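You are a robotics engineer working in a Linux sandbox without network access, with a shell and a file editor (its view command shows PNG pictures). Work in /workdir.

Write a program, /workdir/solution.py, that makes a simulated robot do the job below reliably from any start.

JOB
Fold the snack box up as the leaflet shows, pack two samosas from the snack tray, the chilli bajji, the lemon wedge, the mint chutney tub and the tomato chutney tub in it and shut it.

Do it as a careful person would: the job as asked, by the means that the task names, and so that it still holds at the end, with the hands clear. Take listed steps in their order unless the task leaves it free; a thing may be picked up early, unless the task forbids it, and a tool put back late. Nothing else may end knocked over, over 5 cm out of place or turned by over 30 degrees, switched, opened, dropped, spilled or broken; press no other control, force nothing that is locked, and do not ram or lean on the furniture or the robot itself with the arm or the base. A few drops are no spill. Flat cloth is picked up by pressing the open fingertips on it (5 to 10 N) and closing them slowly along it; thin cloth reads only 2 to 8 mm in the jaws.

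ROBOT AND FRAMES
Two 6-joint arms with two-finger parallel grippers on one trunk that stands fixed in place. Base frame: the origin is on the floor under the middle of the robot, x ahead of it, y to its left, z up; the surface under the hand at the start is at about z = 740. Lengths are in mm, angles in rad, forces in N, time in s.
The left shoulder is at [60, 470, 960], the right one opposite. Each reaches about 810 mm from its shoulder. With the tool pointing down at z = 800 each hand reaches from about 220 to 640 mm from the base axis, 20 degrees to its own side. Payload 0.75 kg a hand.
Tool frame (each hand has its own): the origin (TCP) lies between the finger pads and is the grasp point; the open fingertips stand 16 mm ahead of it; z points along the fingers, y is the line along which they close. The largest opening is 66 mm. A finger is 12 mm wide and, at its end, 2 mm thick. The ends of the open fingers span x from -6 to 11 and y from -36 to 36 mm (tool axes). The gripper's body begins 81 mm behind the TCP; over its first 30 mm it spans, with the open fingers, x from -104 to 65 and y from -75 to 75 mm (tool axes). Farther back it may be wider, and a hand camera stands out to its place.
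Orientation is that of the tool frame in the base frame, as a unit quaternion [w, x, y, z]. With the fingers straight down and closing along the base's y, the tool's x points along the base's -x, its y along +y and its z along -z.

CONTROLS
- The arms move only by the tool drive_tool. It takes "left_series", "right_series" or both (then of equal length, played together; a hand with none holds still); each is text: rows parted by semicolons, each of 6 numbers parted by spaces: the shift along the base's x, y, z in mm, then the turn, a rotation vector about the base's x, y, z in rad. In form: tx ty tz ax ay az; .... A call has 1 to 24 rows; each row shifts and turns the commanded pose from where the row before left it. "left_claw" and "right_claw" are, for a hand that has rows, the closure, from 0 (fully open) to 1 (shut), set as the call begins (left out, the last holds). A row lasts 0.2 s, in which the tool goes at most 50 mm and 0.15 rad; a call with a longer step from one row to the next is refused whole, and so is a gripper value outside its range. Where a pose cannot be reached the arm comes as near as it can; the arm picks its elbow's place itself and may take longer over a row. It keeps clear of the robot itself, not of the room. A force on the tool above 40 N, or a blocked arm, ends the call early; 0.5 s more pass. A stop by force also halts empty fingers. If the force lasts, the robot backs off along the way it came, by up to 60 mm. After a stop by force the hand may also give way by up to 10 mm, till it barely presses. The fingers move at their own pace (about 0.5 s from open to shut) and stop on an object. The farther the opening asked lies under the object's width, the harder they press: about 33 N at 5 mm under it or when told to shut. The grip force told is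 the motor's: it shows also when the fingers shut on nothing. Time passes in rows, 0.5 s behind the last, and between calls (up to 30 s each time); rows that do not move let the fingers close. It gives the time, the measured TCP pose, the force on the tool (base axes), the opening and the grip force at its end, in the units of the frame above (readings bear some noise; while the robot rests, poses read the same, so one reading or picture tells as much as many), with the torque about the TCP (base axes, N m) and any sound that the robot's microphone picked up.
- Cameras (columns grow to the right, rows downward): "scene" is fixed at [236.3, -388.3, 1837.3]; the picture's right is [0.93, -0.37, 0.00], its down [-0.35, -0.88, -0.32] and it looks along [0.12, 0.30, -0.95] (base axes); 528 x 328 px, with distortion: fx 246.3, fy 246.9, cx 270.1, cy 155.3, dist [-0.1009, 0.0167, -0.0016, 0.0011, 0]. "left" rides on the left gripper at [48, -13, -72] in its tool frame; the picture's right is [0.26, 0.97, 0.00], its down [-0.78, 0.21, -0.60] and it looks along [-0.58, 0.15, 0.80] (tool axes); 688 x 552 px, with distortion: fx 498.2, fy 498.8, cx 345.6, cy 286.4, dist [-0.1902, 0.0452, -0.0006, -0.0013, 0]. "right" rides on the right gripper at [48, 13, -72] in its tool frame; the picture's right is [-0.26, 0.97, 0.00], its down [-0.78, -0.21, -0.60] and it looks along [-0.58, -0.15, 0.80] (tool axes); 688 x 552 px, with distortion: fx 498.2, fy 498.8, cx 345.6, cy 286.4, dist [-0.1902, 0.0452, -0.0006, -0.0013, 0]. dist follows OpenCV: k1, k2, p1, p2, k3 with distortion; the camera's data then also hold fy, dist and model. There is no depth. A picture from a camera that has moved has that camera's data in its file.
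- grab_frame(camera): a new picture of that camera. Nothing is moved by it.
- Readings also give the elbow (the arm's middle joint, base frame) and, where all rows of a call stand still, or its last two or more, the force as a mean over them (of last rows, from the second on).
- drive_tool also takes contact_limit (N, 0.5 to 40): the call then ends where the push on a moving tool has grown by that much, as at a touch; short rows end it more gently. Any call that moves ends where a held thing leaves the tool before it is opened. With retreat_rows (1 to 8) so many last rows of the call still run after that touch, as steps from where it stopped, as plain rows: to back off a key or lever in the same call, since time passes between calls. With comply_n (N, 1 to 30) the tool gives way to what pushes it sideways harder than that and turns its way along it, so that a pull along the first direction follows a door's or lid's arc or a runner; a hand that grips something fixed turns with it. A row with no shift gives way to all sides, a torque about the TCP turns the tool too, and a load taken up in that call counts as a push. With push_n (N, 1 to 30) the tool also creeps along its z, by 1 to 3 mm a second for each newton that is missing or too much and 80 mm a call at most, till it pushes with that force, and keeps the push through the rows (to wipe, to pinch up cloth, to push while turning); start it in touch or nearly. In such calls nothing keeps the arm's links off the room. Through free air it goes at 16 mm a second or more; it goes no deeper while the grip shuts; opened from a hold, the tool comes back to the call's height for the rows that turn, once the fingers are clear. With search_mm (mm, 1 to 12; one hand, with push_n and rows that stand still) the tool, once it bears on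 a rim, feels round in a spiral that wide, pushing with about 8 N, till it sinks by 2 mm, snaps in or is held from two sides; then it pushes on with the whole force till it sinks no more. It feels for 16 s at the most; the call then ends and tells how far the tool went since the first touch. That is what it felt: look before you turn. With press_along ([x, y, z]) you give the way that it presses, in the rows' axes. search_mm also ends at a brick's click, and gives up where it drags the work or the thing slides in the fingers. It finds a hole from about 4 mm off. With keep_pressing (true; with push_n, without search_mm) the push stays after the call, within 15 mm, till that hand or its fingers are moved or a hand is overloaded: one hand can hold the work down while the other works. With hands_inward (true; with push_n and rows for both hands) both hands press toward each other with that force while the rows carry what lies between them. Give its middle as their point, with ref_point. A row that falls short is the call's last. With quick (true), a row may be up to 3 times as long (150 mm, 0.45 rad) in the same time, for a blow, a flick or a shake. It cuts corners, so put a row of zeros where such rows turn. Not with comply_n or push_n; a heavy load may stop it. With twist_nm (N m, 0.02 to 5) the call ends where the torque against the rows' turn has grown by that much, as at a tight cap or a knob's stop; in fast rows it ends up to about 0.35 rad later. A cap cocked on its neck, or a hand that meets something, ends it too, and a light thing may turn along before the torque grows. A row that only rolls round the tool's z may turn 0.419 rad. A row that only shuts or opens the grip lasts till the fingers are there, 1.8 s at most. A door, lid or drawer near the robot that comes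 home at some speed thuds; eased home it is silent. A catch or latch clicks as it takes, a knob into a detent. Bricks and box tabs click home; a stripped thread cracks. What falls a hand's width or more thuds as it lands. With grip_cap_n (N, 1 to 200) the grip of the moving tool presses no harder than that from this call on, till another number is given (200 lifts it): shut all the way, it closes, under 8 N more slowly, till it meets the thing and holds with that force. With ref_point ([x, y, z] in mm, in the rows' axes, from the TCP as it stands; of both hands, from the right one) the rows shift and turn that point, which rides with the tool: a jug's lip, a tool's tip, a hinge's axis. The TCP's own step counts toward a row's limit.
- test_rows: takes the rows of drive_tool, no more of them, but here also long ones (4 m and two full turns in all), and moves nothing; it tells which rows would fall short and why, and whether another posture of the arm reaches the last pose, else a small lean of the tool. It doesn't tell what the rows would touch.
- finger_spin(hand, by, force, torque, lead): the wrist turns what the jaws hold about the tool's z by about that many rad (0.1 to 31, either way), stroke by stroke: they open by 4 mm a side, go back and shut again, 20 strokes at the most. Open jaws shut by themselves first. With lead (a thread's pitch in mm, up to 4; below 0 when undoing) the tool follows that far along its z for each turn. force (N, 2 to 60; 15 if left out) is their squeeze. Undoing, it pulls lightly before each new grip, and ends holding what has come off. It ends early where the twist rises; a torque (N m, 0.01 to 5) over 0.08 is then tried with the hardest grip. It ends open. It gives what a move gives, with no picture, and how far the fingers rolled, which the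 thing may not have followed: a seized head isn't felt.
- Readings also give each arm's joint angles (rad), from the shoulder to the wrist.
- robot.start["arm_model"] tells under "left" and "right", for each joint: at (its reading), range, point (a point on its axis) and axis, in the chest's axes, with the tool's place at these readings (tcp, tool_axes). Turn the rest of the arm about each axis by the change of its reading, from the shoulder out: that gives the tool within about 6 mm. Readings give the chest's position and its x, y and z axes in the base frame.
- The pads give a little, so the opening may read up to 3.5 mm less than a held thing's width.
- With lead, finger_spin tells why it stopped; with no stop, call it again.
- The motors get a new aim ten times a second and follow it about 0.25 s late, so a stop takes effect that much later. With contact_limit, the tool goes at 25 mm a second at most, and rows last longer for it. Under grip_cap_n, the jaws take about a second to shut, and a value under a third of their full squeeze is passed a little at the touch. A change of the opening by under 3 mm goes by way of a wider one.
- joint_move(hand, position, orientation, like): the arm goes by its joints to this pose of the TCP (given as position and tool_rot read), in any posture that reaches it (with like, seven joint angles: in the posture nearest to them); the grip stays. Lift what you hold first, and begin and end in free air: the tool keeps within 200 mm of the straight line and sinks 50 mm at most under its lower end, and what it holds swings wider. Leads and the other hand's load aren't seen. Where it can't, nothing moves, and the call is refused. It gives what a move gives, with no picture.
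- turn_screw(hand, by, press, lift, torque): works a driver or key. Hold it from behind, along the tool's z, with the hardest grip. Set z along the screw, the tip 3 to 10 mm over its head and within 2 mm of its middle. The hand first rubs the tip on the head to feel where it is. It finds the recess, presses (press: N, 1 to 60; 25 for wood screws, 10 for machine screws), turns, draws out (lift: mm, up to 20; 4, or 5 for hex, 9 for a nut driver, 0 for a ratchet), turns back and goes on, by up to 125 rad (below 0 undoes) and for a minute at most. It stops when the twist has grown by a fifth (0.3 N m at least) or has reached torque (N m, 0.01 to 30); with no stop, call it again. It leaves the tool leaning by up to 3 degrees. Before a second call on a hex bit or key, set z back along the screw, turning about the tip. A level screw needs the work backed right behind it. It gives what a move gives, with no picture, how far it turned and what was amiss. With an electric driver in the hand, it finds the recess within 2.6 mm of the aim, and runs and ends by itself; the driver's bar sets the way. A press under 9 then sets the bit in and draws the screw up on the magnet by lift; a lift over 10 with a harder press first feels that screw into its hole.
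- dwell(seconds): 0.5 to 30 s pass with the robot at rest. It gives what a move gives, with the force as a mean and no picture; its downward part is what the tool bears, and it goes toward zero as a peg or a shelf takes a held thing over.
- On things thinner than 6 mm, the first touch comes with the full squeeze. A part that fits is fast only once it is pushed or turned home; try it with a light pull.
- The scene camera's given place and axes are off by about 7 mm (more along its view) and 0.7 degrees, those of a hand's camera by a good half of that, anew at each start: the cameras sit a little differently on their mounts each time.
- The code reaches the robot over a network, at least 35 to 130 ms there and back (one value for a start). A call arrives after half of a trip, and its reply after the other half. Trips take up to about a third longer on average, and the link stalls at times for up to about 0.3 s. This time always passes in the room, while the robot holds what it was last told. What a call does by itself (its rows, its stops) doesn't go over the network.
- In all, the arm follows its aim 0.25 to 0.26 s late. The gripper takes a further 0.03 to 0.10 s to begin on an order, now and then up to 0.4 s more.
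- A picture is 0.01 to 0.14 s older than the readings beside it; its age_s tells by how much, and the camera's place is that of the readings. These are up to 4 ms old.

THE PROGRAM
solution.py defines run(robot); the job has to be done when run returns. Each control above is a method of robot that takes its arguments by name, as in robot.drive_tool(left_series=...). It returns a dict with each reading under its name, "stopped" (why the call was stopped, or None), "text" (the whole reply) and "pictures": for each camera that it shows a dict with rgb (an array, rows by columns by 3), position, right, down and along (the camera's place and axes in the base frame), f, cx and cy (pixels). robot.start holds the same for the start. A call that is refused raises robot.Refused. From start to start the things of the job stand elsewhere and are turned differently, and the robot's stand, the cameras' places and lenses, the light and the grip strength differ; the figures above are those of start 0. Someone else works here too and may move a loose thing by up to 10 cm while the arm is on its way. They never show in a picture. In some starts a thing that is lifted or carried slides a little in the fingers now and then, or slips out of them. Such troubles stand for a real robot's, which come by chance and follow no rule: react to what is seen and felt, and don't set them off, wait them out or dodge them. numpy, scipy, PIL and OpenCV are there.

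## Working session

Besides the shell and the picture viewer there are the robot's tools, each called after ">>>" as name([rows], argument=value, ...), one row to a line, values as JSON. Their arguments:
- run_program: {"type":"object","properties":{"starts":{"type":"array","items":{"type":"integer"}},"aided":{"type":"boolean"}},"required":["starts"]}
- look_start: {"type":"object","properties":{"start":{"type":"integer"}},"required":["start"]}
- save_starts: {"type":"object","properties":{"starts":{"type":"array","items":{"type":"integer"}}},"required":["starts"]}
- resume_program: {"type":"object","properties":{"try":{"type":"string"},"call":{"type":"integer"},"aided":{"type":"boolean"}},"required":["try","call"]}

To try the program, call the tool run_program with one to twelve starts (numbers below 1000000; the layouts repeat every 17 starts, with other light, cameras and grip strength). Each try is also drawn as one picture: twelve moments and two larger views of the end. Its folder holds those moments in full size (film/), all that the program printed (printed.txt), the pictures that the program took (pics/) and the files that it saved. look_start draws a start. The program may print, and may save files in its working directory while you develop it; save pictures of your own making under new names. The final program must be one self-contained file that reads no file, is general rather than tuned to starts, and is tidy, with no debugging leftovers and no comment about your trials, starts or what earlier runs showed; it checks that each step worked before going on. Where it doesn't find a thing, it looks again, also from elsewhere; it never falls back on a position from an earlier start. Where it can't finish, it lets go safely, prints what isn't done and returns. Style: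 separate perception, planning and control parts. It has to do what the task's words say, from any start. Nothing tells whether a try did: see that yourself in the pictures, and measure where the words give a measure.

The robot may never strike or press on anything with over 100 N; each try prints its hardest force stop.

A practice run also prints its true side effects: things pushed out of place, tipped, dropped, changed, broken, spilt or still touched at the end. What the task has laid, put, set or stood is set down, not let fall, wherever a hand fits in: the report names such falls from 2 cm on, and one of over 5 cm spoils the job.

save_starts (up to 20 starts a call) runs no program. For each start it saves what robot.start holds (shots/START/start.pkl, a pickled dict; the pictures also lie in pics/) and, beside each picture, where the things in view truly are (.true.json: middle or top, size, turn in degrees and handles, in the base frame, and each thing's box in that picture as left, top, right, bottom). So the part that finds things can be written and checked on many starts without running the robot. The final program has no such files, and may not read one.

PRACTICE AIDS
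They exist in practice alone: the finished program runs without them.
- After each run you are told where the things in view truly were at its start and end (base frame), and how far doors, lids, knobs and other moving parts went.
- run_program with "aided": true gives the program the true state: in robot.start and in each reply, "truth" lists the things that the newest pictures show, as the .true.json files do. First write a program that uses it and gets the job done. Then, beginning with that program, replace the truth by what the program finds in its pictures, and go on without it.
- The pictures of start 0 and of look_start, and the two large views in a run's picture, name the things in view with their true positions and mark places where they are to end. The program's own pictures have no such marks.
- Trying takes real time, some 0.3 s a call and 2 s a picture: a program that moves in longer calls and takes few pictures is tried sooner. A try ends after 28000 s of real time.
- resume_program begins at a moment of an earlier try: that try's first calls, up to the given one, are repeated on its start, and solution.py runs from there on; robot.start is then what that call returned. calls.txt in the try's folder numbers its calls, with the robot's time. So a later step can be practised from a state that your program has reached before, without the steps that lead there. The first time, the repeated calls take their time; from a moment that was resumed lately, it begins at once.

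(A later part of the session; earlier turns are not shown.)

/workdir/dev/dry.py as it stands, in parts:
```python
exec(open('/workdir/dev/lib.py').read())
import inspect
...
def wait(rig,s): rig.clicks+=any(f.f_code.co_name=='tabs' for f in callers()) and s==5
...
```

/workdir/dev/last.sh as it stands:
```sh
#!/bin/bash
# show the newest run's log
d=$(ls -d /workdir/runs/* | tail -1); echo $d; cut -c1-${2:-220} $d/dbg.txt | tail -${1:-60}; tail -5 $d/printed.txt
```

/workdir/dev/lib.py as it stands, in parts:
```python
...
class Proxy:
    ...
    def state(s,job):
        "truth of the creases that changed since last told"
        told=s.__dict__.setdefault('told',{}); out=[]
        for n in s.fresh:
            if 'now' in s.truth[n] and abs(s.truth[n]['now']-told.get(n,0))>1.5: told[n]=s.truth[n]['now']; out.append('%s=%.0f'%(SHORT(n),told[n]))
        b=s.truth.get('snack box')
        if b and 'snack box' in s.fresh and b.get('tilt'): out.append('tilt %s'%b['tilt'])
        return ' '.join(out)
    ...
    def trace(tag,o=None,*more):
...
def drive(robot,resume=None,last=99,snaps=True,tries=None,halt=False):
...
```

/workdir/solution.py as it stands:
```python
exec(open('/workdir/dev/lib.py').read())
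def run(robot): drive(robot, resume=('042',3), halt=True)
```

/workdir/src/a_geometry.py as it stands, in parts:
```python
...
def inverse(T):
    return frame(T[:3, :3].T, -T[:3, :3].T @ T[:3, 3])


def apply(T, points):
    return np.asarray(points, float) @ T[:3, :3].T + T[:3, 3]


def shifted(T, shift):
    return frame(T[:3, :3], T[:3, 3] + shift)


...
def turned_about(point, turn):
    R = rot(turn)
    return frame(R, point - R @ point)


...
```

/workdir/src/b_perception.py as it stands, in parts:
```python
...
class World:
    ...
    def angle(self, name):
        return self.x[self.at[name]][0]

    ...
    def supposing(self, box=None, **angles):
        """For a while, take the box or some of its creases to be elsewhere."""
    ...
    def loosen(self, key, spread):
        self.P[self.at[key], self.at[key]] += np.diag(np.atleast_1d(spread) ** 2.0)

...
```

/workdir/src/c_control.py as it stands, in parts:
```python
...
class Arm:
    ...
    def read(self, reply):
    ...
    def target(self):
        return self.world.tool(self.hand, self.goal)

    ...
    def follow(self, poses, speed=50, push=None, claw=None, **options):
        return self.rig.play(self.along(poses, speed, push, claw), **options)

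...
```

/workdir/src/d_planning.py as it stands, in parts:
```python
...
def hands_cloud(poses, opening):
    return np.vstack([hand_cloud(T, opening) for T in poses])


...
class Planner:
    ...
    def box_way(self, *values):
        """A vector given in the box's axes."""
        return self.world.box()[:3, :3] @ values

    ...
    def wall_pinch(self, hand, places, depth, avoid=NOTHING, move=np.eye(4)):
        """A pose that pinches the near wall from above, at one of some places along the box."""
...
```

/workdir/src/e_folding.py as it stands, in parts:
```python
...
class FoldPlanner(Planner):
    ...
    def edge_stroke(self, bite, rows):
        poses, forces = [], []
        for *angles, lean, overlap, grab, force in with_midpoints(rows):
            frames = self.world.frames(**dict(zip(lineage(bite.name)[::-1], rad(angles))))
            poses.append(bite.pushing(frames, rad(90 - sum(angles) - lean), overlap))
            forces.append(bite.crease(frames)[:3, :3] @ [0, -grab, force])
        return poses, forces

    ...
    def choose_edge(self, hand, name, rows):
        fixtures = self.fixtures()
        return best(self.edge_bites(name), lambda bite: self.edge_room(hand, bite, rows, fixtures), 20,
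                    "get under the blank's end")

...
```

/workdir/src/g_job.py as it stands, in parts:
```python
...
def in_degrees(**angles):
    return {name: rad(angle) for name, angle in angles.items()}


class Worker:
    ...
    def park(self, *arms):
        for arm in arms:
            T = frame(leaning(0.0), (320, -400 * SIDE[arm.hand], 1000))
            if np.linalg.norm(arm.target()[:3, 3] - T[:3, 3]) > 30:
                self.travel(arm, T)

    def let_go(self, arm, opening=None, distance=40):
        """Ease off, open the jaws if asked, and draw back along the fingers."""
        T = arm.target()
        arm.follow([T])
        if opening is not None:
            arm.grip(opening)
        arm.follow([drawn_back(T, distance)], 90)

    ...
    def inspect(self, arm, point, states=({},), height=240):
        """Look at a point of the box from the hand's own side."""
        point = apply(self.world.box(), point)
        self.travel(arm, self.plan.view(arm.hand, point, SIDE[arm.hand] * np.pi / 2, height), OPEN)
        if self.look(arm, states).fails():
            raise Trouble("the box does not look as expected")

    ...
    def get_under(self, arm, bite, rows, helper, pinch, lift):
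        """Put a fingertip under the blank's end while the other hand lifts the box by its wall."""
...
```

View /workdir/v/a.png

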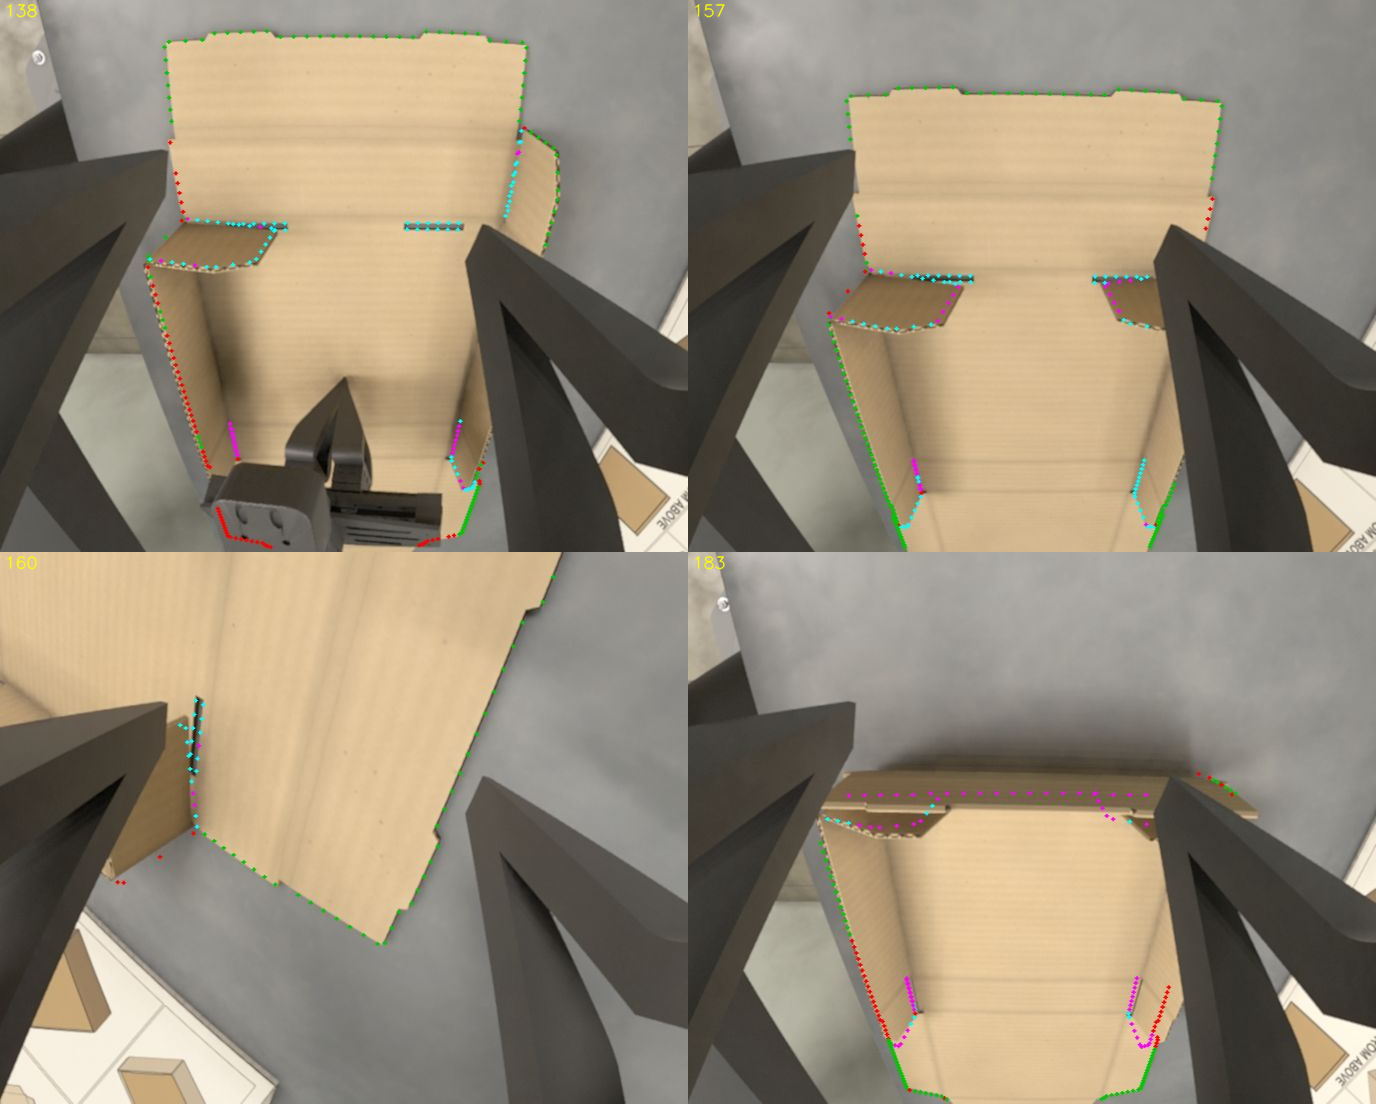

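```bash
cd /workdir; for d in runs/02* runs/03*; do echo "$d: $(grep -ho 'Rside=[0-9]*\|Lside=[0-9]*\|top=[0-9]*\| f=[0-9]*\|.fear=[0-9]*' $d/dbg.txt 2>/dev/null | tr '\n' ' ' | cut -c1-200)"; done; tail -22 runs/043_start8/calls.txt | cut -c1-120
```

```text
runs/020_start8: Rside=4 Lside=19 Lside=2 Rside=0 Lside=2 Rside=0 Lside=2 Rside=0 
runs/021_start8: 
runs/022_start8: Rside=0 Lside=2 Lside=2 Rside=0 Lside=35 Rside=3 Lside=24 Rside=3 Rside=3 Lside=25 Rside=4 Rside=58 Lside=15 Rside=78 Lside=15 Rside=40 Lside=15 
runs/023_start8: Rside=89 Lside=15 Rside=44 Lside=15 Rside=77 Lside=15 Rside=94 Lside=14 Rside=53 Lside=14 Rside=53 Lside=14 Rside=106 Lside=14 Rside=57 Lside=14 Rside=60 Lside=15 Rside=60 Lside=15 
runs/024_start8: Rside=68 Rside=114 Lside=15 Rside=57 Lside=15 Rside=137 Lside=15 Rside=71 Lside=15 Rside=137 Lside=15 Rside=83 Lside=15 Rside=143 Lside=15 Rside=84 Lside=15 Rside=84 Lside=15 
runs/025_start8: Lside=14 Rside=84 Lside=129 Rside=84 Lside=65 Rside=84 Lside=131 Rside=84 Lside=69 Rside=84 Lside=132 Rside=84 Lside=71 Rside=84 Lside=134 Rside=84 Lside=78 Rside=84 Lside=134 Rside=84 Lside=79 Rside=
runs/026_start8: Rside=79 Lside=80 Rside=81 Lside=79 Lside=77 Rside=81 Lside=77 Rside=81 Lside=77 Rside=81 
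runs/027_start8: Lside=77 Rside=81 Rside=77 Lside=77 Rside=77 Lside=77 top=1 Rside=81 Lside=77 top=2 Rside=81 top=10 Rside=81 top=9 top=8 top=7 top=7 top=25 Rside=80 top=35 Rside=80 top=50 Rside=80 top=54 Rside=82 top
runs/028_start8: top=36 top=34 Rside=84 top=34 Rside=84 Lside=80 top=34 Rside=84 Lside=80 top=36 Rside=84 Lside=80 top=41 Rside=83 Lside=80 top=43 Rside=84 Lside=85 top=50 Rside=88 Lside=88 top=52 Rside=89 Lside=89 to
runs/029_start8: top=6 Rside=81 top=17 Rside=80 top=37 Rside=80 top=34 Rside=80 Lside=76 top=46 Lside=77 Rside=80 top=61 Lside=81 Rside=81 top=66 Lside=83 Rside=83 top=69 Lside=84 Rside=84 top=47 Rside=84 top=56 Rside
runs/030_start8: top=56 top=66 top=84 top=94 top=97 top=97 top=97 top=91 top=77 top=69 top=69 top=69 
runs/031_start8: top=70 top=69 Rside=89 top=69 Rside=89 top=69 Rside=89 top=69 Rside=89 top=69 Rside=89 top=69 Rside=89 top=69 Rside=89 top=69 Rside=88 top=69 top=69 Rside=88 Lside=88 
runs/032_start8: top=69 Rside=88 top=70 Rside=88 top=70 Rside=88 top=70 Rside=88 top=70 Rside=88 top=70 Rside=88 top=72 Rside=88 top=73 Rside=88 top=74 Rside=88 top=75 Rside=88 top=76 Rside=88 
runs/033_start8: top=76 Rside=88 top=81 Rside=88 top=81 Rside=88 top=81 Rside=88 top=82 Rside=88 top=87 Rside=89 top=90 Rside=89 top=90 Rside=89 top=70 top=90 Rside=89 Lside=89 
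runs/034_start8: top=89 top=90 Lside=89 Rside=89 top=89 top=90 Rside=89 Lside=89 top=89 top=90 Lside=89 Rside=89 top=89 top=90 Lside=89 Rside=89 top=89 top=90 Lside=89 Rside=89 top=89 top=90 Lside=89 Rside=89 
runs/035_start8: top=89 top=90 Lside=89 Rside=89 Rside=89 top=90 Rside=89 top=90 Rside=89 top=90 Rside=89 top=90 Rside=89 top=90 Rside=89 top=90 Rside=89 top=90 Rside=89 top=90 Rside=89 top=90 Rside=89 top=90 Rside=89
runs/036_start8: top=89 Rside=89 top=90 Rside=89 top=90 Rside=89 top=90 Rside=89 top=90 Rside=89 top=89 Rside=89 top=89 Rside=89 top=89 Rside=89 top=89 Rside=89 top=89 Rside=89 top=89 Rside=89 Rside=89 top=89 Rside=89
runs/037_start8: top=89 Rside=90 top=89 Rside=89 top=89 Rside=89 top=89 Rside=89 Rside=89 Rside=89 top=89 top=89 top=89 
runs/038_start8: Rside=89 top=89 Rside=89 top=89 Rside=89 Rside=89 Rside=89 Rside=89 Lside=89 Rside=89 Lside=89 
runs/039_start8: Rside=89 top=89 Rside=89 top=89 Rside=89 top=89 Rside=89 top=89 Rside=89 top=89 top=89 Rside=89 top=89 Rside=89 top=89 Rside=89 top=89 Rside=89 top=89 top=89 Lside=89 top=89 Lside=89 top=89 Lside=89 t
163 393.6 s drive_tool
164 394.6 s drive_tool
165 396.4 s drive_tool
166 397.7 s drive_tool
167 399.3 s drive_tool
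168 400.1 s drive_tool
169 401.1 s drive_tool
170 402.9 s drive_tool
171 407.9 s drive_tool
172 411.4 s drive_tool
173 415.0 s drive_tool
174 418.6 s drive_tool
175 424.2 s dwell
176 427.1 s drive_tool
177 428.9 s drive_tool
178 431.9 s drive_tool
179 433.7 s drive_tool
180 436.9 s drive_tool
181 440.0 s drive_tool
182 444.4 s drive_tool
183 444.5 s grab_frame
184 451.0 s drive_tool
```

```bash
cd /workdir; cut -c1-210 runs/027_start8/dbg.txt | tail -42; echo; cut -c1-210 runs/029_start8/dbg.txt | head -34; cat runs/029_start8/solution.py | head -50
```

```text
[156] -1 0.0
[158] look left 158 [36 32] err [-1.4 -3.6] 0.4 | side+=82.4 frontear+=89.5 backear+=-6.0 side-=77.2 frontear-=88.2 | box [383.0, 31.0, 741.0] 178.0 tilt 0 | Lbackear=-0.6 Rbackear=-6.1 Lside=77.3 Rside=81.1
[162] wall r tip [-1.2 97.9 20.1] err [-1.2 -1.4 -1.1] turn [-0.1  0.1 -0.3] ex [-0.6  0.7  1.2] w 1.9 sq 33.2
[164] a0 box [385.0, 33.0, 754.0] 178.0 tilt 5 | Rside=77.2 Rbackear=-6.1 Lfrontear=84.6 Lside=77.3
[166] a1 box [385.0, 33.0, 755.0] 178.0 tilt 5 | Rside=77.2 Lfrontear=84.6 Rbackear=-6.1 Lside=77.3
[166] under l tip [160.2   1.1  22.5] err [ 0.4  1.1 -0.3] turn [-0.2  0.3 -0.1] ex [ 1.6  1.9 -0.1] w 65.8 sq 0.5
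[170] a2 box [386.0, 30.0, 743.0] 178.0 tilt 1 | inner=1.1 walltop=1.5 Rside=81.5 front=3.2 Lfrontear=84.6 Rbackear=-6.1 back=0.6 Lside=77.3
[172] hold r tip [-75.3   0.5   3.5] err [-0.3  0.5 -0.4] turn [-0.3  0.3 -0.1] ex [ -1.8   1.1 -22.5] w 0.0 sq 25.2
[173] a3 box [386.0, 30.0, 741.0] 178.0 tilt 0 | inner=1.7 walltop=2.1 front=4.8 Rbackear=-6.0 Lfrontear=84.6 Lbackear=-0.6 Rside=81.5
[173] checkpoint under
[175] (17, 8, 7) l tip [145.9   0.7  48.3] err [-5.4  0.7  4.5] turn [-0.1  1.3  0.2] ex [-1.7  0.4 -2.5] w 65.9 sq 0.2
[176] b1 box [386.0, 30.0, 741.0] 178.0 tilt 0 | inner=8.7 walltop=10.0 front=18.1 Lfrontear=84.6 Rbackear=-6.0 Lbackear=-0.6 Rside=81.5
[177] (36, 6, 5) l tip [128.6   0.8  67. ] err [-7.5  0.8  3.2] turn [-0.4  1.1 -0.1] ex [-0.5  1.  -0. ] w 65.9 sq 0.3
[178] b2 box [386.0, 30.0, 742.0] 178.0 tilt 0 | inner=8.7 back=0.2 walltop=9.8 front=35.6 Rfrontear=85.3 Lfrontear=84.5 Rbackear=-6.0 Lbackear=-0.6
[179] (60, 4, 3) l tip [103.2   1.4  82.7] err [-3.6  1.4 -0.1] turn [-0.2  0.5 -0.2] ex [-0.1  1.3  2. ] w 65.9 sq 0.1
[180] b3 box [386.0, 30.0, 741.0] 178.0 tilt 0 | inner=7.6 back=0.2 walltop=8.6 front=55.9 Rfrontear=85.3 Lfrontear=84.5 Rbackear=-6.0 Lbackear=-0.6
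[181] (75, 3, 2) l tip [82.9  1.1 89.9] err [-1.9  1.1 -0. ] turn [-0.1  0.3  0.1] ex [-0.5  0.7  1.4] w 65.9 sq 0.4
[182] b4 box [386.0, 30.0, 741.0] 178.0 tilt 0 | back=0.2 inner=6.5 walltop=7.5 front=70.0 Rbackear=-6.0 Rfrontear=85.4 Lfrontear=84.5 Lbackear=-0.6
[183] (90, 3, 2) l tip [59.9  1.  92.4] err [-1.9  1.   0. ] turn [-0.1  0.6 -0.1] ex [0.3 1.2 1.1] w 65.9 sq 0.4
[184] b5 box [386.0, 30.0, 741.0] 178.0 tilt 0 | back=0.2 inner=6.1 walltop=7.0 front=85.2 Rbackear=-6.0 Rfrontear=88.6 Lfrontear=88.3 Lbackear=-0.6
[185] (91, 17, 14) l tip [29.   9.5 86.2] err [-14.4   9.5   0. ] turn [ 0.1  2.  -0.7] ex [-2.3  1.5 -2.8] w 65.9 sq 0.4
[186] b6 box [386.0, 30.0, 741.0] 178.0 tilt 0 | back=0.2 inner=12.9 walltop=25.7 front=94.1 Rbackear=-6.0 Rfrontear=122.3 Lbackear=-0.6 Rside=80.6
[187] (91, 36, 10) l tip [22.1 10.5 80.6] err [-12.1  10.5   1. ] turn [ 0.3  1.6 -0.5] ex [-0.2  0.2 -4.7] w 65.9 sq 0.3
[188] b7 box [386.0, 30.0, 741.0] 178.0 tilt 0 | back=0.2 inner=12.7 walltop=35.4 front=93.8 Rbackear=-6.0 Rfrontear=119.4 Lbackear=-0.6 Rside=80.5
[189] (91, 60, 7) l tip [19.9  6.5 68.5] err [-5.2  6.5  1.3] turn [ 0.5  0.6 -0.4] ex [-1.2 -1.6 -6.6] w 65.8 sq 0.2
[190] b8 box [386.0, 30.0, 741.0] 178.0 tilt 0 | back=0.2 inner=12.7 walltop=50.2 front=93.4 Rbackear=-6.0 Lbackear=-0.6 Lfrontear=107.6 Rside=80.5
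[191] (91, 90, 5) l tip [18.   5.1 55.6] err [-3.2  5.1  8.5] turn [0.3 0.5 0. ] ex [ -2.   -3.6 -12.6] w 65.9 sq 0.5
[192] b9 box [386.0, 30.0, 741.0] 178.0 tilt 0 | back=0.2 inner=29.2 walltop=54.9 front=92.7 Rbackear=-6.0 Lfrontear=110.6 Rside=82.4 Lbackear=-0.6
[193] (91, 91, 20) l tip [20.4  4.9 48.9] err [-2.8  4.9 11.4] turn [-0.1  0.  -0.3] ex [  0.5  -4.8 -24.6] w 65.1 sq 0.2
[194] b10 box [386.0, 30.0, 741.0] 178.0 tilt 0 | back=0.2 inner=52.7 walltop=45.3 front=91.8 Rbackear=-6.0 Lfrontear=108.8 Rside=84.5 Lbackear=-0.6
[195] (91, 91, 35) l tip [21.4  5.1 47.5] err [-5.9  5.1 18. ] turn [-0.4  0.2 -0.6] ex [ -0.2  -6.8 -27. ] w 65.0 sq 0.0
[196] b11 box [386.0, 30.0, 741.0] 178.0 tilt 0 | back=0.2 inner=57.5 walltop=43.8 front=91.4 Lfrontear=108.0 Rbackear=-6.0 Rside=85.3 Lbackear=-0.6
[197] checkpoint rolled
[200] c box [386.0, 30.0, 741.0] 178.0 tilt 0 | back=0.3 inner=45.5 walltop=34.6 Rbackear=-6.0 front=40.2 Lbackear=-0.6 Lfrontear=84.6 Rfrontear=85.5
[200] checkpoint loose

[178] (90, 7, 6) l tip [53.5  2.3 90.9] err [-3.2  2.3 -0.9] turn [ 0.2  0.8 -0.1] ex [0.4 1.3 1.5] w 65.9 sq 0.5
[179] a5 box [386.0, 29.0, 741.0] 178.0 tilt 0 | back=0.2 inner=6.0 walltop=6.9 front=89.4 Rfrontear=89.5 Lfrontear=89.7 Lbackear=-0.6 Rside=81.4
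[180] (93, 20, 12) l tip [35.1  2.4 83.7] err [-5.1  2.4 -0.5] turn [-0.2  1.4  0. ] ex [-0.5  3.2 -0.6] w 65.9 sq 0.2
[181] a6 box [386.0, 29.0, 741.0] 178.0 tilt 0 | back=0.2 inner=12.6 walltop=17.6 front=94.3 Rfrontear=124.4 Lfrontear=109.4 Lbackear=-0.6 Rside=80.6
[182] (93, 42, 11) l tip [24.4  2.7 74.3] err [-4.6  2.7  0. ] turn [-0.1  0.7 -0.5] ex [-0.6  1.1 -3.7] w 65.9 sq 0.5
[183] a7 box [386.0, 29.0, 741.0] 178.0 tilt 0 | back=0.2 inner=12.9 walltop=37.0 front=94.6 Rfrontear=125.9 Lfrontear=112.2 Lbackear=-0.6 Rside=80.1
[184] (84, 50, 11) l tip [36.8  2.1 71.2] err [-0.3  2.1 -3.5] turn [ 0.5 -0.2  0.1] ex [-0.5 -0.3 -4. ] w 65.9 sq 1.1
[185] a8 box [386.0, 29.0, 741.0] 178.0 tilt 0 | inner=8.9 back=0.2 walltop=34.1 front=92.5 Rfrontear=103.9 Lbackear=-0.6 Rside=80.1 Lside=76.7
[186] (85, 70, 11) l tip [35.4 -0.5 63.1] err [ 6.2 -0.5  1.3] turn [ 0.3 -0.4  0.3] ex [-1.1 -1.2 -8.7] w 65.9 sq 0.3
[187] a9 box [386.0, 29.0, 741.0] 178.0 tilt 0 | inner=10.9 back=0.2 walltop=46.5 front=93.3 Rfrontear=109.1 Lbackear=-0.6 Lside=77.6 Rside=80.0
[188] (87, 90, 11) l tip [32.3 -0.9 55.6] err [ 6.7 -0.9  9.1] turn [ 0.2 -0.8  0.5] ex [ -4.3  -4.6 -17.7] w 65.9 sq 0.3
[189] a10 box [386.0, 29.0, 741.0] 178.0 tilt 0 | inner=13.9 back=0.2 walltop=61.9 front=93.1 Rfrontear=111.7 Lbackear=-0.6 Lside=81.7 Rside=81.7
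[190] (87, 92, 22) l tip [32.1 -1.  54. ] err [ 4.9 -1.  15.2] turn [ 0.1 -0.8  0.4] ex [ -4.7  -7.1 -26.5] w 65.9 sq 0.6
[191] a11 box [386.0, 29.0, 741.0] 178.0 tilt 0 | inner=14.1 back=0.2 walltop=66.2 front=92.5 Rfrontear=112.6 Lbackear=-0.6 Lside=83.1 Rside=83.2
[192] (87, 92, 40) l tip [32.3 -1.  53.1] err [ 0.2 -1.  23.7] turn [-0.6  0.   0.4] ex [ -5.5  -8.  -30.8] w 65.9 sq 0.4
[193] a12 box [386.0, 29.0, 741.0] 178.0 tilt 0 | inner=14.4 back=0.2 walltop=69.1 front=92.2 Rfrontear=113.1 Lbackear=-0.6 Lside=84.3 Rside=84.3
[197] c box [386.0, 29.0, 741.0] 178.0 tilt 0 | back=0.2 inner=1.5 walltop=47.7 front=52.1 Lbackear=-0.6 Lfrontear=84.6 Rfrontear=85.5 Rside=84.4
[197] checkpoint loose
[199] (84, 72, 42) l tip [103.9   0.6  72. ] err [-1.1  0.6 -0. ] turn [-0.1  0.3  0. ] ex [0.3 0.8 0. ] w 41.8 sq 0.0
[200] b0 box [386.0, 29.0, 741.0] 178.0 tilt 0 | inner=2.0 walltop=56.6 back=0.2 front=76.7 Rfrontear=87.4 Lbackear=-0.6 Rside=83.9 Lside=79.7
[201] (63, 58, 42) l tip [83.8  0.6 59.1] err [-0.2  0.6  1.1] turn [-0.1  0.2 -0.2] ex [ 0.4  0.2 -3.5] w 41.8 sq 0.1
[202] b1 box [386.0, 29.0, 741.0] 178.0 tilt 0 | walltop=69.0 inner=6.2 back=0.2 front=90.2 Rfrontear=98.0 Lbackear=-0.6 Rside=84.8 Lside=83.3
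[203] (61, 44, 42) l tip [85.3  0.8 46.3] err [3.3 0.8 2.3] turn [ 0.  -0.2 -0.3] ex [ 1.1 -1.1 -9. ] w 42.1 sq 0.4
[204] b2 box [386.0, 29.0, 741.0] 178.0 tilt 0 | walltop=93.2 inner=9.5 front=86.7 back=0.2 Rfrontear=91.7 Lbackear=-0.6 Rside=89.8 Lside=91.0
[205] (64, 33, 42) l tip [85.6  0.5 43. ] err [ 0.6  0.5 10. ] turn [-0.1 -0.1 -0.7] ex [ -1.3  -4.8 -20.2] w 41.5 sq 0.0
[206] b3 box [386.0, 29.0, 741.0] 178.0 tilt 0 | walltop=94.3 inner=14.1 front=86.6 back=0.2 Rfrontear=90.6 Lbackear=-0.6 Rside=90.1 Lside=91.7
[207] (71, 25, 42) l tip [86.1  0.3 40.9] err [-5.9  0.3 15.9] turn [-0.4  0.5 -0.9] ex [ -2.   -6.8 -25.9] w 41.6 sq 0.1
[208] b4 box [386.0, 29.0, 741.0] 178.0 tilt 0 | walltop=92.1 inner=21.5 front=86.7 back=0.2 Rfrontear=89.4 Lbackear=-0.6 Rside=89.2 Lside=91.7
[209] (74, 23, 30) l tip [81.6  0.4 38.4] err [-7.4  0.4 15.4] turn [-0.5  1.  -0.7] ex [  0.3  -5.2 -23.4] w 30.1 sq 0.6
[210] b5 box [386.0, 29.0, 741.0] 178.0 tilt 0 | walltop=89.4 inner=32.0 front=86.7 back=0.2 Rfrontear=89.3 Lbackear=-0.6 Rside=89.1 Lside=91.7
[211] (80, 19, 22) l tip [86.9  0.3 23.6] err [-4.1  0.3  4.6] turn [-0.4  0.4 -0.6] ex [ 3.7 -1.1 -9.7] w 23.0 sq 3.3
[212] b6 box [386.0, 29.0, 741.0] 178.0 tilt 0 | walltop=97.4 front=88.7 inner=61.3 back=0.2 Rfrontear=89.5 Lbackear=-0.6 Rside=90.0 Lside=90.0
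[213] (86, 16, 14) l tip [85.3  0.6 23.7] err [-7.7  0.6  7.7] turn [-0.6  0.8 -0.6] ex [  3.1  -1.6 -11.5] w 18.0 sq 20.2
[214] b7 box [386.0, 29.0, 741.0] 178.0 tilt 0 | walltop=96.4 inner=62.7 front=88.7 back=0.3 Rfrontear=89.5 Lbackear=-0.6 Rside=90.0 Lside=90.0
exec(open('/workdir/dev/exp.py').read())
def run(robot):
    job,px,w=jload('027_start8/under',robot); L,R=job.arms['left'],job.arms['right']
    bite=Bite('inner',0,0,0,-1); poses,forces=job.roll_path(bite,ROLL); B=w.box(); Rb=B[:3,:3]
    for k in range(1,len(poses)):
        L.follow([poses[k]],40,push=forces[k])
        if k>4: where(px,L,str(ROLL[k][:3])); snap(px,L,'a%d'%k)
    px.dwell(seconds=5)
    p,f=job.roll_path(bite,[(87,88,20,0,10,0,3),(80,65,20,0,10,0,2),(60,55,20,0,10,0,0)]); L.follow(p,50,push=f); L.follow([shifted(p[-1],30*EZ)]); snap(px,L,'c'); jdump('loose',job)
    Rt=min((Rb@oriented(-EZ,f*EX) for f in (1,-1)),key=lambda M:np.linalg.norm(rotvec(M@L.pose()[:3,:3].T)))
    P=lambda xin,z,op: placed(apply(B,[xin+op/2,0,z]),Rt)
    L.follow([P(135,110,42),P(135,76,42)],80,claw=42); L.learn()
    steps=[(84,72,42,-1,-1),(63,58,42,0,-3),(61,44,42,3,-6),(64,33,42,4,-7),(71,25,42,4,-6),(74,23,30,4,-6),(80,19,22,4,-5),(86,16,14,3,-4),(88.2,15,10,1,-4)]
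    for k,(x,z,op,fx,fz) in enumerate(steps):
        L.follow([P(x,z,op)],40,push=Rb@[fx,0,fz],claw=op if op>10 else 0); where(px,L,str((x,z,op))); snap(px,L,'b%d'%k)
    px.log(list(px.last)); px.dwell(seconds=3); L.follow([L.target()],claw=30); L.follow([shifted(L.target(),70*EZ)],80); snap(px,L,'d'); jdump('front',job)
```

```bash
cd /workdir; cut -c1-170 runs/024_start8/dbg.txt | tail -24; cat runs/024_start8/solution.py | tail -12; cut -c1-170 runs/025_start8/dbg.txt | tail -24;  cat runs/025_start8/solution.py | tail -9
```

```text
[56] look left 056 [109 107] err [-0.9  0.2] 0.1 | side+=67.7 side-=15.5 | box [386.0, 30.0, 741.0] 177.0 tilt 0 | Rside=68.9 Rbackear=-0.3 Rfrontear=-0.4 front=0.7 Lfron
[56] checkpoint f70
[58] hold l tip [ 61.9 -28.7   2.6] err [ 1.9  1.3 -1.3] turn [-0.1 -0.3 -0.3] ex [ -0.1   0.3 -18.8] w 0.1 sq 25.6
[60] end r tip [-46.6  48.8  34.7] err [-1.6  2.  -1.2] turn [-0.1  0.3  0.1] ex [-0.3 -3.3 -1. ] w 66.0 sq 0.5
[61] p0 box [387.0, 31.0, 741.0] 177.0 tilt 0 | front=0.7 Rside=114.4 Rbackear=-0.3 Lfrontear=0.9 Lside=15.1
[63] q0 box [387.0, 31.0, 741.0] 178.0 tilt 0 | Rside=57.9 front=0.7 Rbackear=-0.3 Lfrontear=0.9 Lside=15.1
[64] end r tip [-46.5  35.6  29.1] err [-1.5  0.8  3.4] turn [-0.   0.3  0.3] ex [ 4.3 -4.4 -8.7] w 66.0 sq 0.0
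[65] p1 box [387.0, 31.0, 741.0] 178.0 tilt 0 | front=0.5 Rside=137.7 Rbackear=-5.6 Lfrontear=0.9 Lside=15.1
[67] q1 box [387.0, 31.0, 741.0] 178.0 tilt 0 | Rside=71.3 front=0.5 Rbackear=-1.1 Lfrontear=0.9 Lside=15.1
[68] end r tip [-46.5  34.6  29.7] err [-1.5 -0.1  3.9] turn [-0.2 -0.1  0. ] ex [ 2.7 -3.5 -8. ] w 66.0 sq 0.0
[69] p2 box [387.0, 31.0, 741.0] 178.0 tilt 0 | front=0.5 Rside=137.7 Rbackear=-5.4 Lfrontear=0.9 Lside=15.1
[72] q2 box [387.0, 32.0, 741.0] 178.0 tilt 0 | Rside=83.4 front=0.5 Rbackear=-0.8 Lfrontear=0.8 Lside=15.0
[73] end r tip [-43.9  33.8  25.6] err [1.1 3.7 8.1] turn [-0.  -0.1  0.4] ex [  6.3  -5.4 -14. ] w 66.0 sq 0.0
[74] p3 box [387.0, 32.0, 741.0] 178.0 tilt 0 | front=0.5 Rside=143.0 Rbackear=-16.6 Lfrontear=0.8 Lside=15.0
[76] q3 box [387.0, 32.0, 741.0] 178.0 tilt 0 | Rside=84.2 front=0.5 Rbackear=-6.3 Lfrontear=0.8 Lside=15.0
[81] look right 081 [95 79] err [-1.4  0.6] -0.7 | side+=83.5 side-=15.6 | box [388.0, 31.0, 742.0] 178.0 tilt 0 | Rbackear=-6.3 Rside=84.1 Lbackear=0.2 Lside=15.0 Rfront
[81] checkpoint near
    dn=vec(0,0,-3); R.follow([G(15,35),G(7,50,-10),G(2,62,-25),G(0,70,-40)],60,push=[dn*.3,dn*.6,dn,dn])
    w.x[0]-=40; w.loosen('box',[3,3,.02]); w.assume('side+',rad(69),rad(2))
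    job.look_at(L,apply(w.box(),[30,0,0]),rad(-90)); jdump('f70',job)
    poses,forces=job.push_path(bite,rad(70),rad(150))
    job.hold(L,[(60,-30),(75,-50)],np.vstack([hand_cloud(T,66) for T in poses[::3]]+[hand_cloud(R.target(),20)]))
    for k,end in enumerate([120,145,145,160]):
        poses,forces=job.push_path(bite,rad(70 if k==0 else 60),rad(end))
        if k==0: R.follow([poses[0]],70,push=forces[0],claw=66)
        R.follow(poses,25,push=forces); where(px,R,'end'); snap(px,R,'p%d'%k)
        if k==2: px.dwell(seconds=20)
        poses,forces=job.push_path(bite,rad(end),rad(55)); R.follow(poses,25,push=[f*u for f,u in zip(forces,np.linspace(1,0,len(forces)))],claw=66); snap(px,R,'q%d'%k)
    R.follow([up(R.target(),60)],80); w.assume('side+',rad(90),rad(6)); job.let_go(L); job.park(L); job.look_at(R,apply(w.box(),[0,40,0]),rad(90)); jdump('near',job)
[99] 213.8
[100] q2 box [386.0, 30.0, 741.0] 178.0 tilt 0 | Lside=71.8 back=0.2 Rside=84.1 Rbackear=-6.3
[101] 216.7
[101] end l tip [ 46.6 -42.   30.6] err [ 1.6 -0.9 -0.4] turn [-0.2  0.2 -0.2] ex [-0.1  3.3 -3.7] w 66.2 sq 1.2
[102] p3 box [386.0, 30.0, 741.0] 178.0 tilt 0 | Lside=134.0 back=0.2 Rside=84.1 Lbackear=-0.2 Rbackear=-6.3
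[104] 224.4
[105] q3 box [386.0, 30.0, 741.0] 178.0 tilt 0 | Lside=78.9 back=0.2 Rside=84.1 Rbackear=-6.3 Lbackear=-0.2
[106] 227.2
[106] end l tip [ 46.1 -41.2  30.6] err [ 1.1 -0.1 -0.4] turn [-0.1  0.3 -0. ] ex [ 0.4  3.5 -3.8] w 65.9 sq 1.2
[107] p4 box [386.0, 30.0, 741.0] 178.0 tilt 0 | Lfrontear=-0.2 Lside=134.3 back=0.2 Rside=84.1 Lbackear=-0.3 Rbackear=-6.3
[109] 245.0
[110] q4 box [385.0, 30.0, 741.0] 178.0 tilt 0 | Lside=79.9 Lfrontear=-0.3 back=0.2 Rside=84.1 Rbackear=-6.2 Lbackear=-0.3
[111] 247.8
[111] end l tip [ 46.6 -40.9  31.1] err [1.6 0.3 0.1] turn [-0.1  0.4 -0.1] ex [-0.3  2.8 -5.3] w 66.1 sq 1.3
[112] p5 box [385.0, 30.0, 741.0] 178.0 tilt 0 | Lfrontear=-0.3 Lside=134.3 back=0.2 Rside=84.1 Lbackear=-0.3 Rbackear=-6.2
[114] 280.6
[115] q5 box [385.0, 30.0, 741.0] 178.0 tilt 0 | Lside=80.0 Lfrontear=-0.6 back=0.2 Rside=84.0 Rbackear=-6.2 Lbackear=-0.6
[116] 283.4
[116] end l tip [ 46.  -40.8  30.2] err [ 1.   0.3 -0.7] turn [-0.1  0.3 -0. ] ex [ 0.8  3.8 -3.4] w 66.2 sq 1.3
[117] p6 box [385.0, 30.0, 741.0] 178.0 tilt 0 | Lfrontear=-0.6 Lside=134.4 back=0.2 Rside=84.0 Lbackear=-0.6 Rbackear=-6.2
[120] 347.0
[121] q6 box [384.0, 30.0, 741.0] 179.0 tilt 0 | Lside=80.0 Lfrontear=-0.6 back=0.2 Rside=84.0 Rbackear=-6.1 Lbackear=-0.6
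[128] look left 128 [118 117] err [ 0.4 -2.1] 0.5 | side+=82.3 frontear+=-6.5 backear+=-5.7 side-=77.7 | box [385.0, 30.0, 741.0] 178.0 tilt 0 | Rfrontear=-6.1 Lfrontear=
[128] checkpoint far
    sg=np.sign(bite.along*PANELS['side-'].axis[0])
    job.hold(H,[(-sg*30,0),(-sg*45,10),(-sg*60,20)],np.vstack([hand_cloud(T,66) for T in poses[::3]]))
    job.travel(arm,up(out,35),66); arm.follow([out],50); where(px,arm,'in'); snap(px,arm,'a0'); kept=a0
    for k,(end,dw) in enumerate([(132,0),(132,0),(132,0),(132,5),(132,15),(132,30),(132,60)]):
        poses,forces=job.push_path(bite,a0 if k==0 else rad(55),rad(end),kept); kept=rad(70)
        arm.follow(poses,30,push=forces); px.log(px.last['t']); where(px,arm,'end'); snap(px,arm,'p%d'%k)
        while dw>0: px.dwell(seconds=min(dw,30)); dw-=30
        poses,forces=job.push_path(bite,rad(end),rad(55),kept); arm.follow(poses,40,push=[f*u for f,u in zip(forces,np.linspace(1,0,len(forces)))],claw=66); px.log(px.last['t']); snap(px,arm,'q%d'%k)
    arm.follow([up(arm.target(),60)],80); w.assume('side-',rad(83),rad(6)); w.loosen('box',[2,2,.01]); job.let_go(H); job.park(R); job.look_at(L,apply(w.box(),[0,0,0]),rad(-90)); jdump('far',job)
```

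```bash
cd /workdir; cat > solution.py <<'E'
exec(open('/workdir/dev/lib.py').read())
def front_wall(self):
    plan, arm, helper = self.plan, self.left, self.right
    bite = plan.choose_edge("left", "inner", ROLL)
    way, forces = plan.edge_stroke(bite, ROLL)
    self.world.loosen('box',[2,2,.01]); self.world.loosen('side+',.05); self.world.loosen('side-',.05)
    self.inspect(arm, vec(100, 0, 0))
    self.park(arm)
    self.states = [in_degrees(front=a, top=b, inner=1) for a, b in ((0, 0), (20, 0), (52, 10), (52, 48))]
    with self.world.supposing(**{'side+':rad(98)}):
        upright=plan.wall_pinch("right", (0, -15, -30, -45), 20, hands_cloud(way[::2], OPEN))
    pinch=plan.wall_pinch("right", (0, -15, -30, -45), 20, hands_cloud(way[::2], OPEN))
    B=self.world.box(); pv=apply(B,PANELS['side+'].pivot)
    up=turned_about(pv,B[:3,0]*(rad(91)-self.world.angle('side+')))@pinch
    up=turned_about(apply(up,TIP),B[:3,0]*rad(6))@up
    trace('x',apply(inverse(B),apply(pinch,TIP)),apply(inverse(B),apply(up,TIP)),(inverse(B)@up)[:3,2]*100)
    self.get_under(arm, bite, ROLL, helper, pinch, 20)
    helper.follow([up],40,-22*EZ); trace('held',helper)
    for k in range(2,len(way),2):
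        arm.follow(way[k-1:k+1],40,forces[k-1:k+1])
        if k==8: helper.follow([up],40,-22*EZ+plan.box_way(5,0,0))
        trace(str(ROLL[k//2][:3]),arm,'snap'); trace('  h',helper)
    self.rig.wait(5)
    poses, forces = self.plan.edge_stroke(bite, UNROLL)
    arm.follow(poses, 50, forces)
    arm.follow([shifted(arm.target(), 40 * EZ)], 80)
    self.world.loosen("box", [2, 2, 0.01])
    self.let_go(helper,26,45)
    self.park(helper)
    self.inspect(arm, vec(110, 0, 20), self.states)
Job.front_wall=front_wall
def run(robot): drive(robot, resume=('043',5), last=5, halt=True)
E
sed -i "s/if 'now' in s.truth\[n\] and abs(s.truth\[n\]\['now'\]-told.get(n,0))>1.5/if 'now' in s.truth[n] and abs(s.truth[n]['now']-told.get(n,0))>1.2/" dev/lib.py
```

```text
(no output)
```

>>> resume_program(try="043_start8", call=155, aided=true)

```text
start 8: the program ran to its end; ended at 413 s after 27 calls; force stops 0; side effects: snack box inner is still touched; snack box right side is still touched; picture: runs/044_start8/film.png
truly, at the start (base frame, mm): snack box middle [422.0, 31.0, 741.0], turned 177.0 degrees; samosa middle [569.0, 425.0, 762.0], turned 92.0 degrees; snack box inside top [422.0, 29.0, 743.0], turned 177.0 degrees; samosa middle [505.0, 446.0, 762.0], turned 152.0 degrees; chilli bajji middle [412.0, 405.0, 756.0], turned -178.0 degrees; lemon wedge middle [405.0, 462.0, 755.0], turned -168.0 degrees; mint chutney tub middle [642.0, -427.0, 755.0], turned 151.0 degrees; tomato chutney tub middle [315.0, -388.0, 755.0], turned 179.0 degrees; snack box right back ear middle [295.0, -83.0, 741.0], turned to 0.0 degrees (shut 90.0, open 0.0); snack box back wall middle [415.0, -90.0, 741.0], turned to -0.0 degrees (shut 90.0, open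 0.0); snack box right lid wing middle [298.0, -203.0, 741.0], turned to 0.0 degrees (shut 90.0, open 0.0); snack box lid middle [409.0, -205.0, 741.0], turned to 0.0 degrees (shut 90.0, open 0.0); snack box right side middle [301.0, 37.0, 741.0], turned to 0.0 degrees (shut 90.0, open 0.0); snack box left back ear middle [536.0, -96.0, 741.0], turned to 0.0 degrees (shut 90.0, open 0.0); snack box left lid wing middle [520.0, -214.0, 741.0], turned to 0.0 degrees (shut 90.0, open 0.0); snack box left side middle [542.0, 24.0, 741.0], turned to 0.0 degrees (shut 90.0, open 0.0)
truly, at the end (base frame, mm): snack box middle [402.0, 13.0, 741.0], turned 178.0 degrees; samosa middle [569.0, 425.0, 762.0], turned 92.0 degrees; snack box inside top [402.0, 11.0, 743.0], turned 178.0 degrees; samosa middle [505.0, 446.0, 762.0], turned 152.0 degrees; chilli bajji middle [412.0, 405.0, 756.0], turned -178.0 degrees; lemon wedge middle [405.0, 462.0, 755.0], turned -168.0 degrees; mint chutney tub middle [642.0, -427.0, 755.0], turned 151.0 degrees; tomato chutney tub middle [315.0, -388.0, 755.0], turned 179.0 degrees; snack box right side middle [306.0, 17.0, 766.0], turned to 92.0 degrees (shut 90.0, open 0.0); snack box inner wall middle [405.0, 93.0, 815.0], turned to 12.8 degrees (shut 90.0, open 0.0); snack box right back ear middle [301.0, -103.0, 765.0], turned to -1.0 degrees (shut 90.0, open 0.0); snack box front wall middle [406.0, 109.0, 766.0], turned to 90.6 degrees (shut 90.0, open 0.0); snack box left front ear middle [477.0, 102.0, 770.0], turned to 92.4 degrees (shut 90.0, open 0.0); snack box right front ear middle [339.0, 109.0, 764.0], turned to 90.1 degrees (shut 90.0, open 0.0); snack box back wall middle [397.0, -108.0, 742.0], turned to 0.1 degrees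 (shut 90.0, open 0.0); snack box left side middle [502.0, 9.0, 765.0], turned to 80.8 degrees (shut 90.0, open 0.0)
truly, parts that move: snack box right back ear turns from 90 (shut) to 0 (open) degrees: 0 at the start, -1.1 to 0 on the way, -1 at the end; snack box back wall turns from 90 (shut) to 0 (open) degrees: -0 at the start, -0.3 to 0.2 on the way, 0.1 at the end; snack box right lid wing turns from 90 (shut) to 0 (open) degrees: 0 at the start, 0 to 0.1 on the way, 0.1 at the end; snack box lid turns from 90 (shut) to 0 (open) degrees: 0 at the start, 0 to 0 on the way, -0 at the end; snack box right side turns from 90 (shut) to 0 (open) degrees: 0 at the start, 0 to 92 on the way, 92 at the end; snack box left back ear turns from 90 (shut) to 0 (open) degrees: 0 at the start, -6.8 to 0.4 on the way, -0.7 at the end; snack box left lid wing turns from 90 (shut) to 0 (open) degrees: 0 at the start, 0 to 1.4 on the way, 1.2 at the end; snack box left side turns from 90 (shut) to 0 (open) degrees: 0 at the start, 0 to 137.8 on the way, 80.8 at the end
```

```bash
cd /workdir; dev/last.sh 130 200 | grep -v "best look"
```

```text
/workdir/runs/044_start8
[155] ==== STEP 5 fold the front wall up and over wall 0 cpu 1
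[155] best get under the blank's end room 20 cost 0.00
[157] look l 116/132 at 388 19 89 err -1.9 -1.6 0.5 side+=75 fear+=91 side-=79 fear-=91 | Rfear=88 Lfear=88 Rside=77 Lside=81
[158] best take hold of the box room 18 cost 0.31
[158] best take hold of the box room 17 cost 0.36
[158] x [-45.  101.9  20.7] [-45.   96.3  21.4] [  0.   12.2 -99.3]
[160] look l 36/40 at 388 18 89 err -2.4 -1.5 0.5  | 
[164] pinch r [-44. 101.  21.] lag [-0.3  0.5  0.2] ex [-1.  0.  1.] w 1.7 sq 33
[166] under l [161.   0.  22.] lag [-1.6 -0.   1.2] ex [ 0.  1. -1.] w 65.9 sq 0
[168] held r [-46.  97.  21.] lag [ 1.9 -1.   0.8] ex [  0.   0. -20.] w 2.2 sq 32
[169] (17, 8, 7) l [149.  -2.  46.] lag [ 2.7  1.7 -2.4] ex [-2.  1.  1.] w 65.9 sq 0
[170] snap | inner=8 Rside=92 top=9 f=15
[170]   h r [-46.  97.  21.] lag [ 1.9 -0.4  0.9] ex [  1.  -0. -22.] w 2.2 sq 34
[171] (36, 8, 7) l [132.  -2.  67.] lag [ 1.7  1.5 -0.7] ex [-1.  3.  3.] w 65.9 sq 0
[172] snap | f=33
[172]   h r [-46.  97.  21.] lag [ 1.9 -0.3  0.9] ex [  1.  -0. -22.] w 2.2 sq 34
[173] (60, 7, 6) l [98. -0. 85.] lag [ 3.9  0.  -0.8] ex [-0.  2.  1.] w 65.9 sq 0
[174] snap | f=57
[174]   h r [-46.  97.  21.] lag [ 1.9 -0.3  0.9] ex [  1.  -0. -22.] w 2.2 sq 33
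[176] (75, 7, 6) l [77.  1. 92.] lag [ 2.9 -0.7 -1.1] ex [-1.  1.  0.] w 65.9 sq 0
[177] snap | inner=7 top=8 f=72
[177]   h r [-46.  97.  21.] lag [ 1.5 -0.3  0.8] ex [  5.  -0. -21.] w 2.2 sq 33
[178] (90, 7, 6) l [54.  1. 93.] lag [ 3.2 -1.4 -1. ] ex [-0.  1. -0.] w 65.9 sq 0
[179] snap | f=88 Lfear=89
[179]   h r [-46.  96.  21.] lag [ 1.3 -0.2  0.8] ex [  5.  -0. -22.] w 2.2 sq 33
[180] (93, 20, 12) l [36.  2. 86.] lag [ 4.  -1.5 -1.3] ex [-2.  2. -3.] w 65.9 sq 0
[181] snap | inner=13 top=21 f=91 Lfear=92 Rfear=90
[181]   h r [-46.  96.  21.] lag [ 1.1 -0.2  0.7] ex [  6.  -0. -22.] w 2.2 sq 33
[182]    ! left hand out of reach, approached as far as the arm can: row 1 (row 1: the arm would meet the other arm; short by 7.0 mm and 0.017 rad)
[182] CRASH Traceback (most recent call last):
  File "<string>", line 85, in drive
  File "solution.py", line 20, in front_wall
    arm.follow(way[k-1:k+1],40,forces[k-1:k+1])
    ~~~~~~~~~~^^^^^^^^^^^^^^^^^^^^^^^^^^^^^^^^^
  File "/workdir/src/c_control.py", line 117, in follow
    return self.rig.play(self.along(poses, speed, push, claw), **options)
           ~~~~~~~~~~~~~^^^^^^^^^^^^^^^^^^^^^^^^^^^^^^^^^^^^^^^^^^^^^^^^^
  File "/workdir/src/c_control.py", line 198, in play
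    raise Trouble("an arm was held up (%s)" % (reply["stopped"] or "out of reach"))
<run_path>.Trouble: an arm was held up (out of reach)
```

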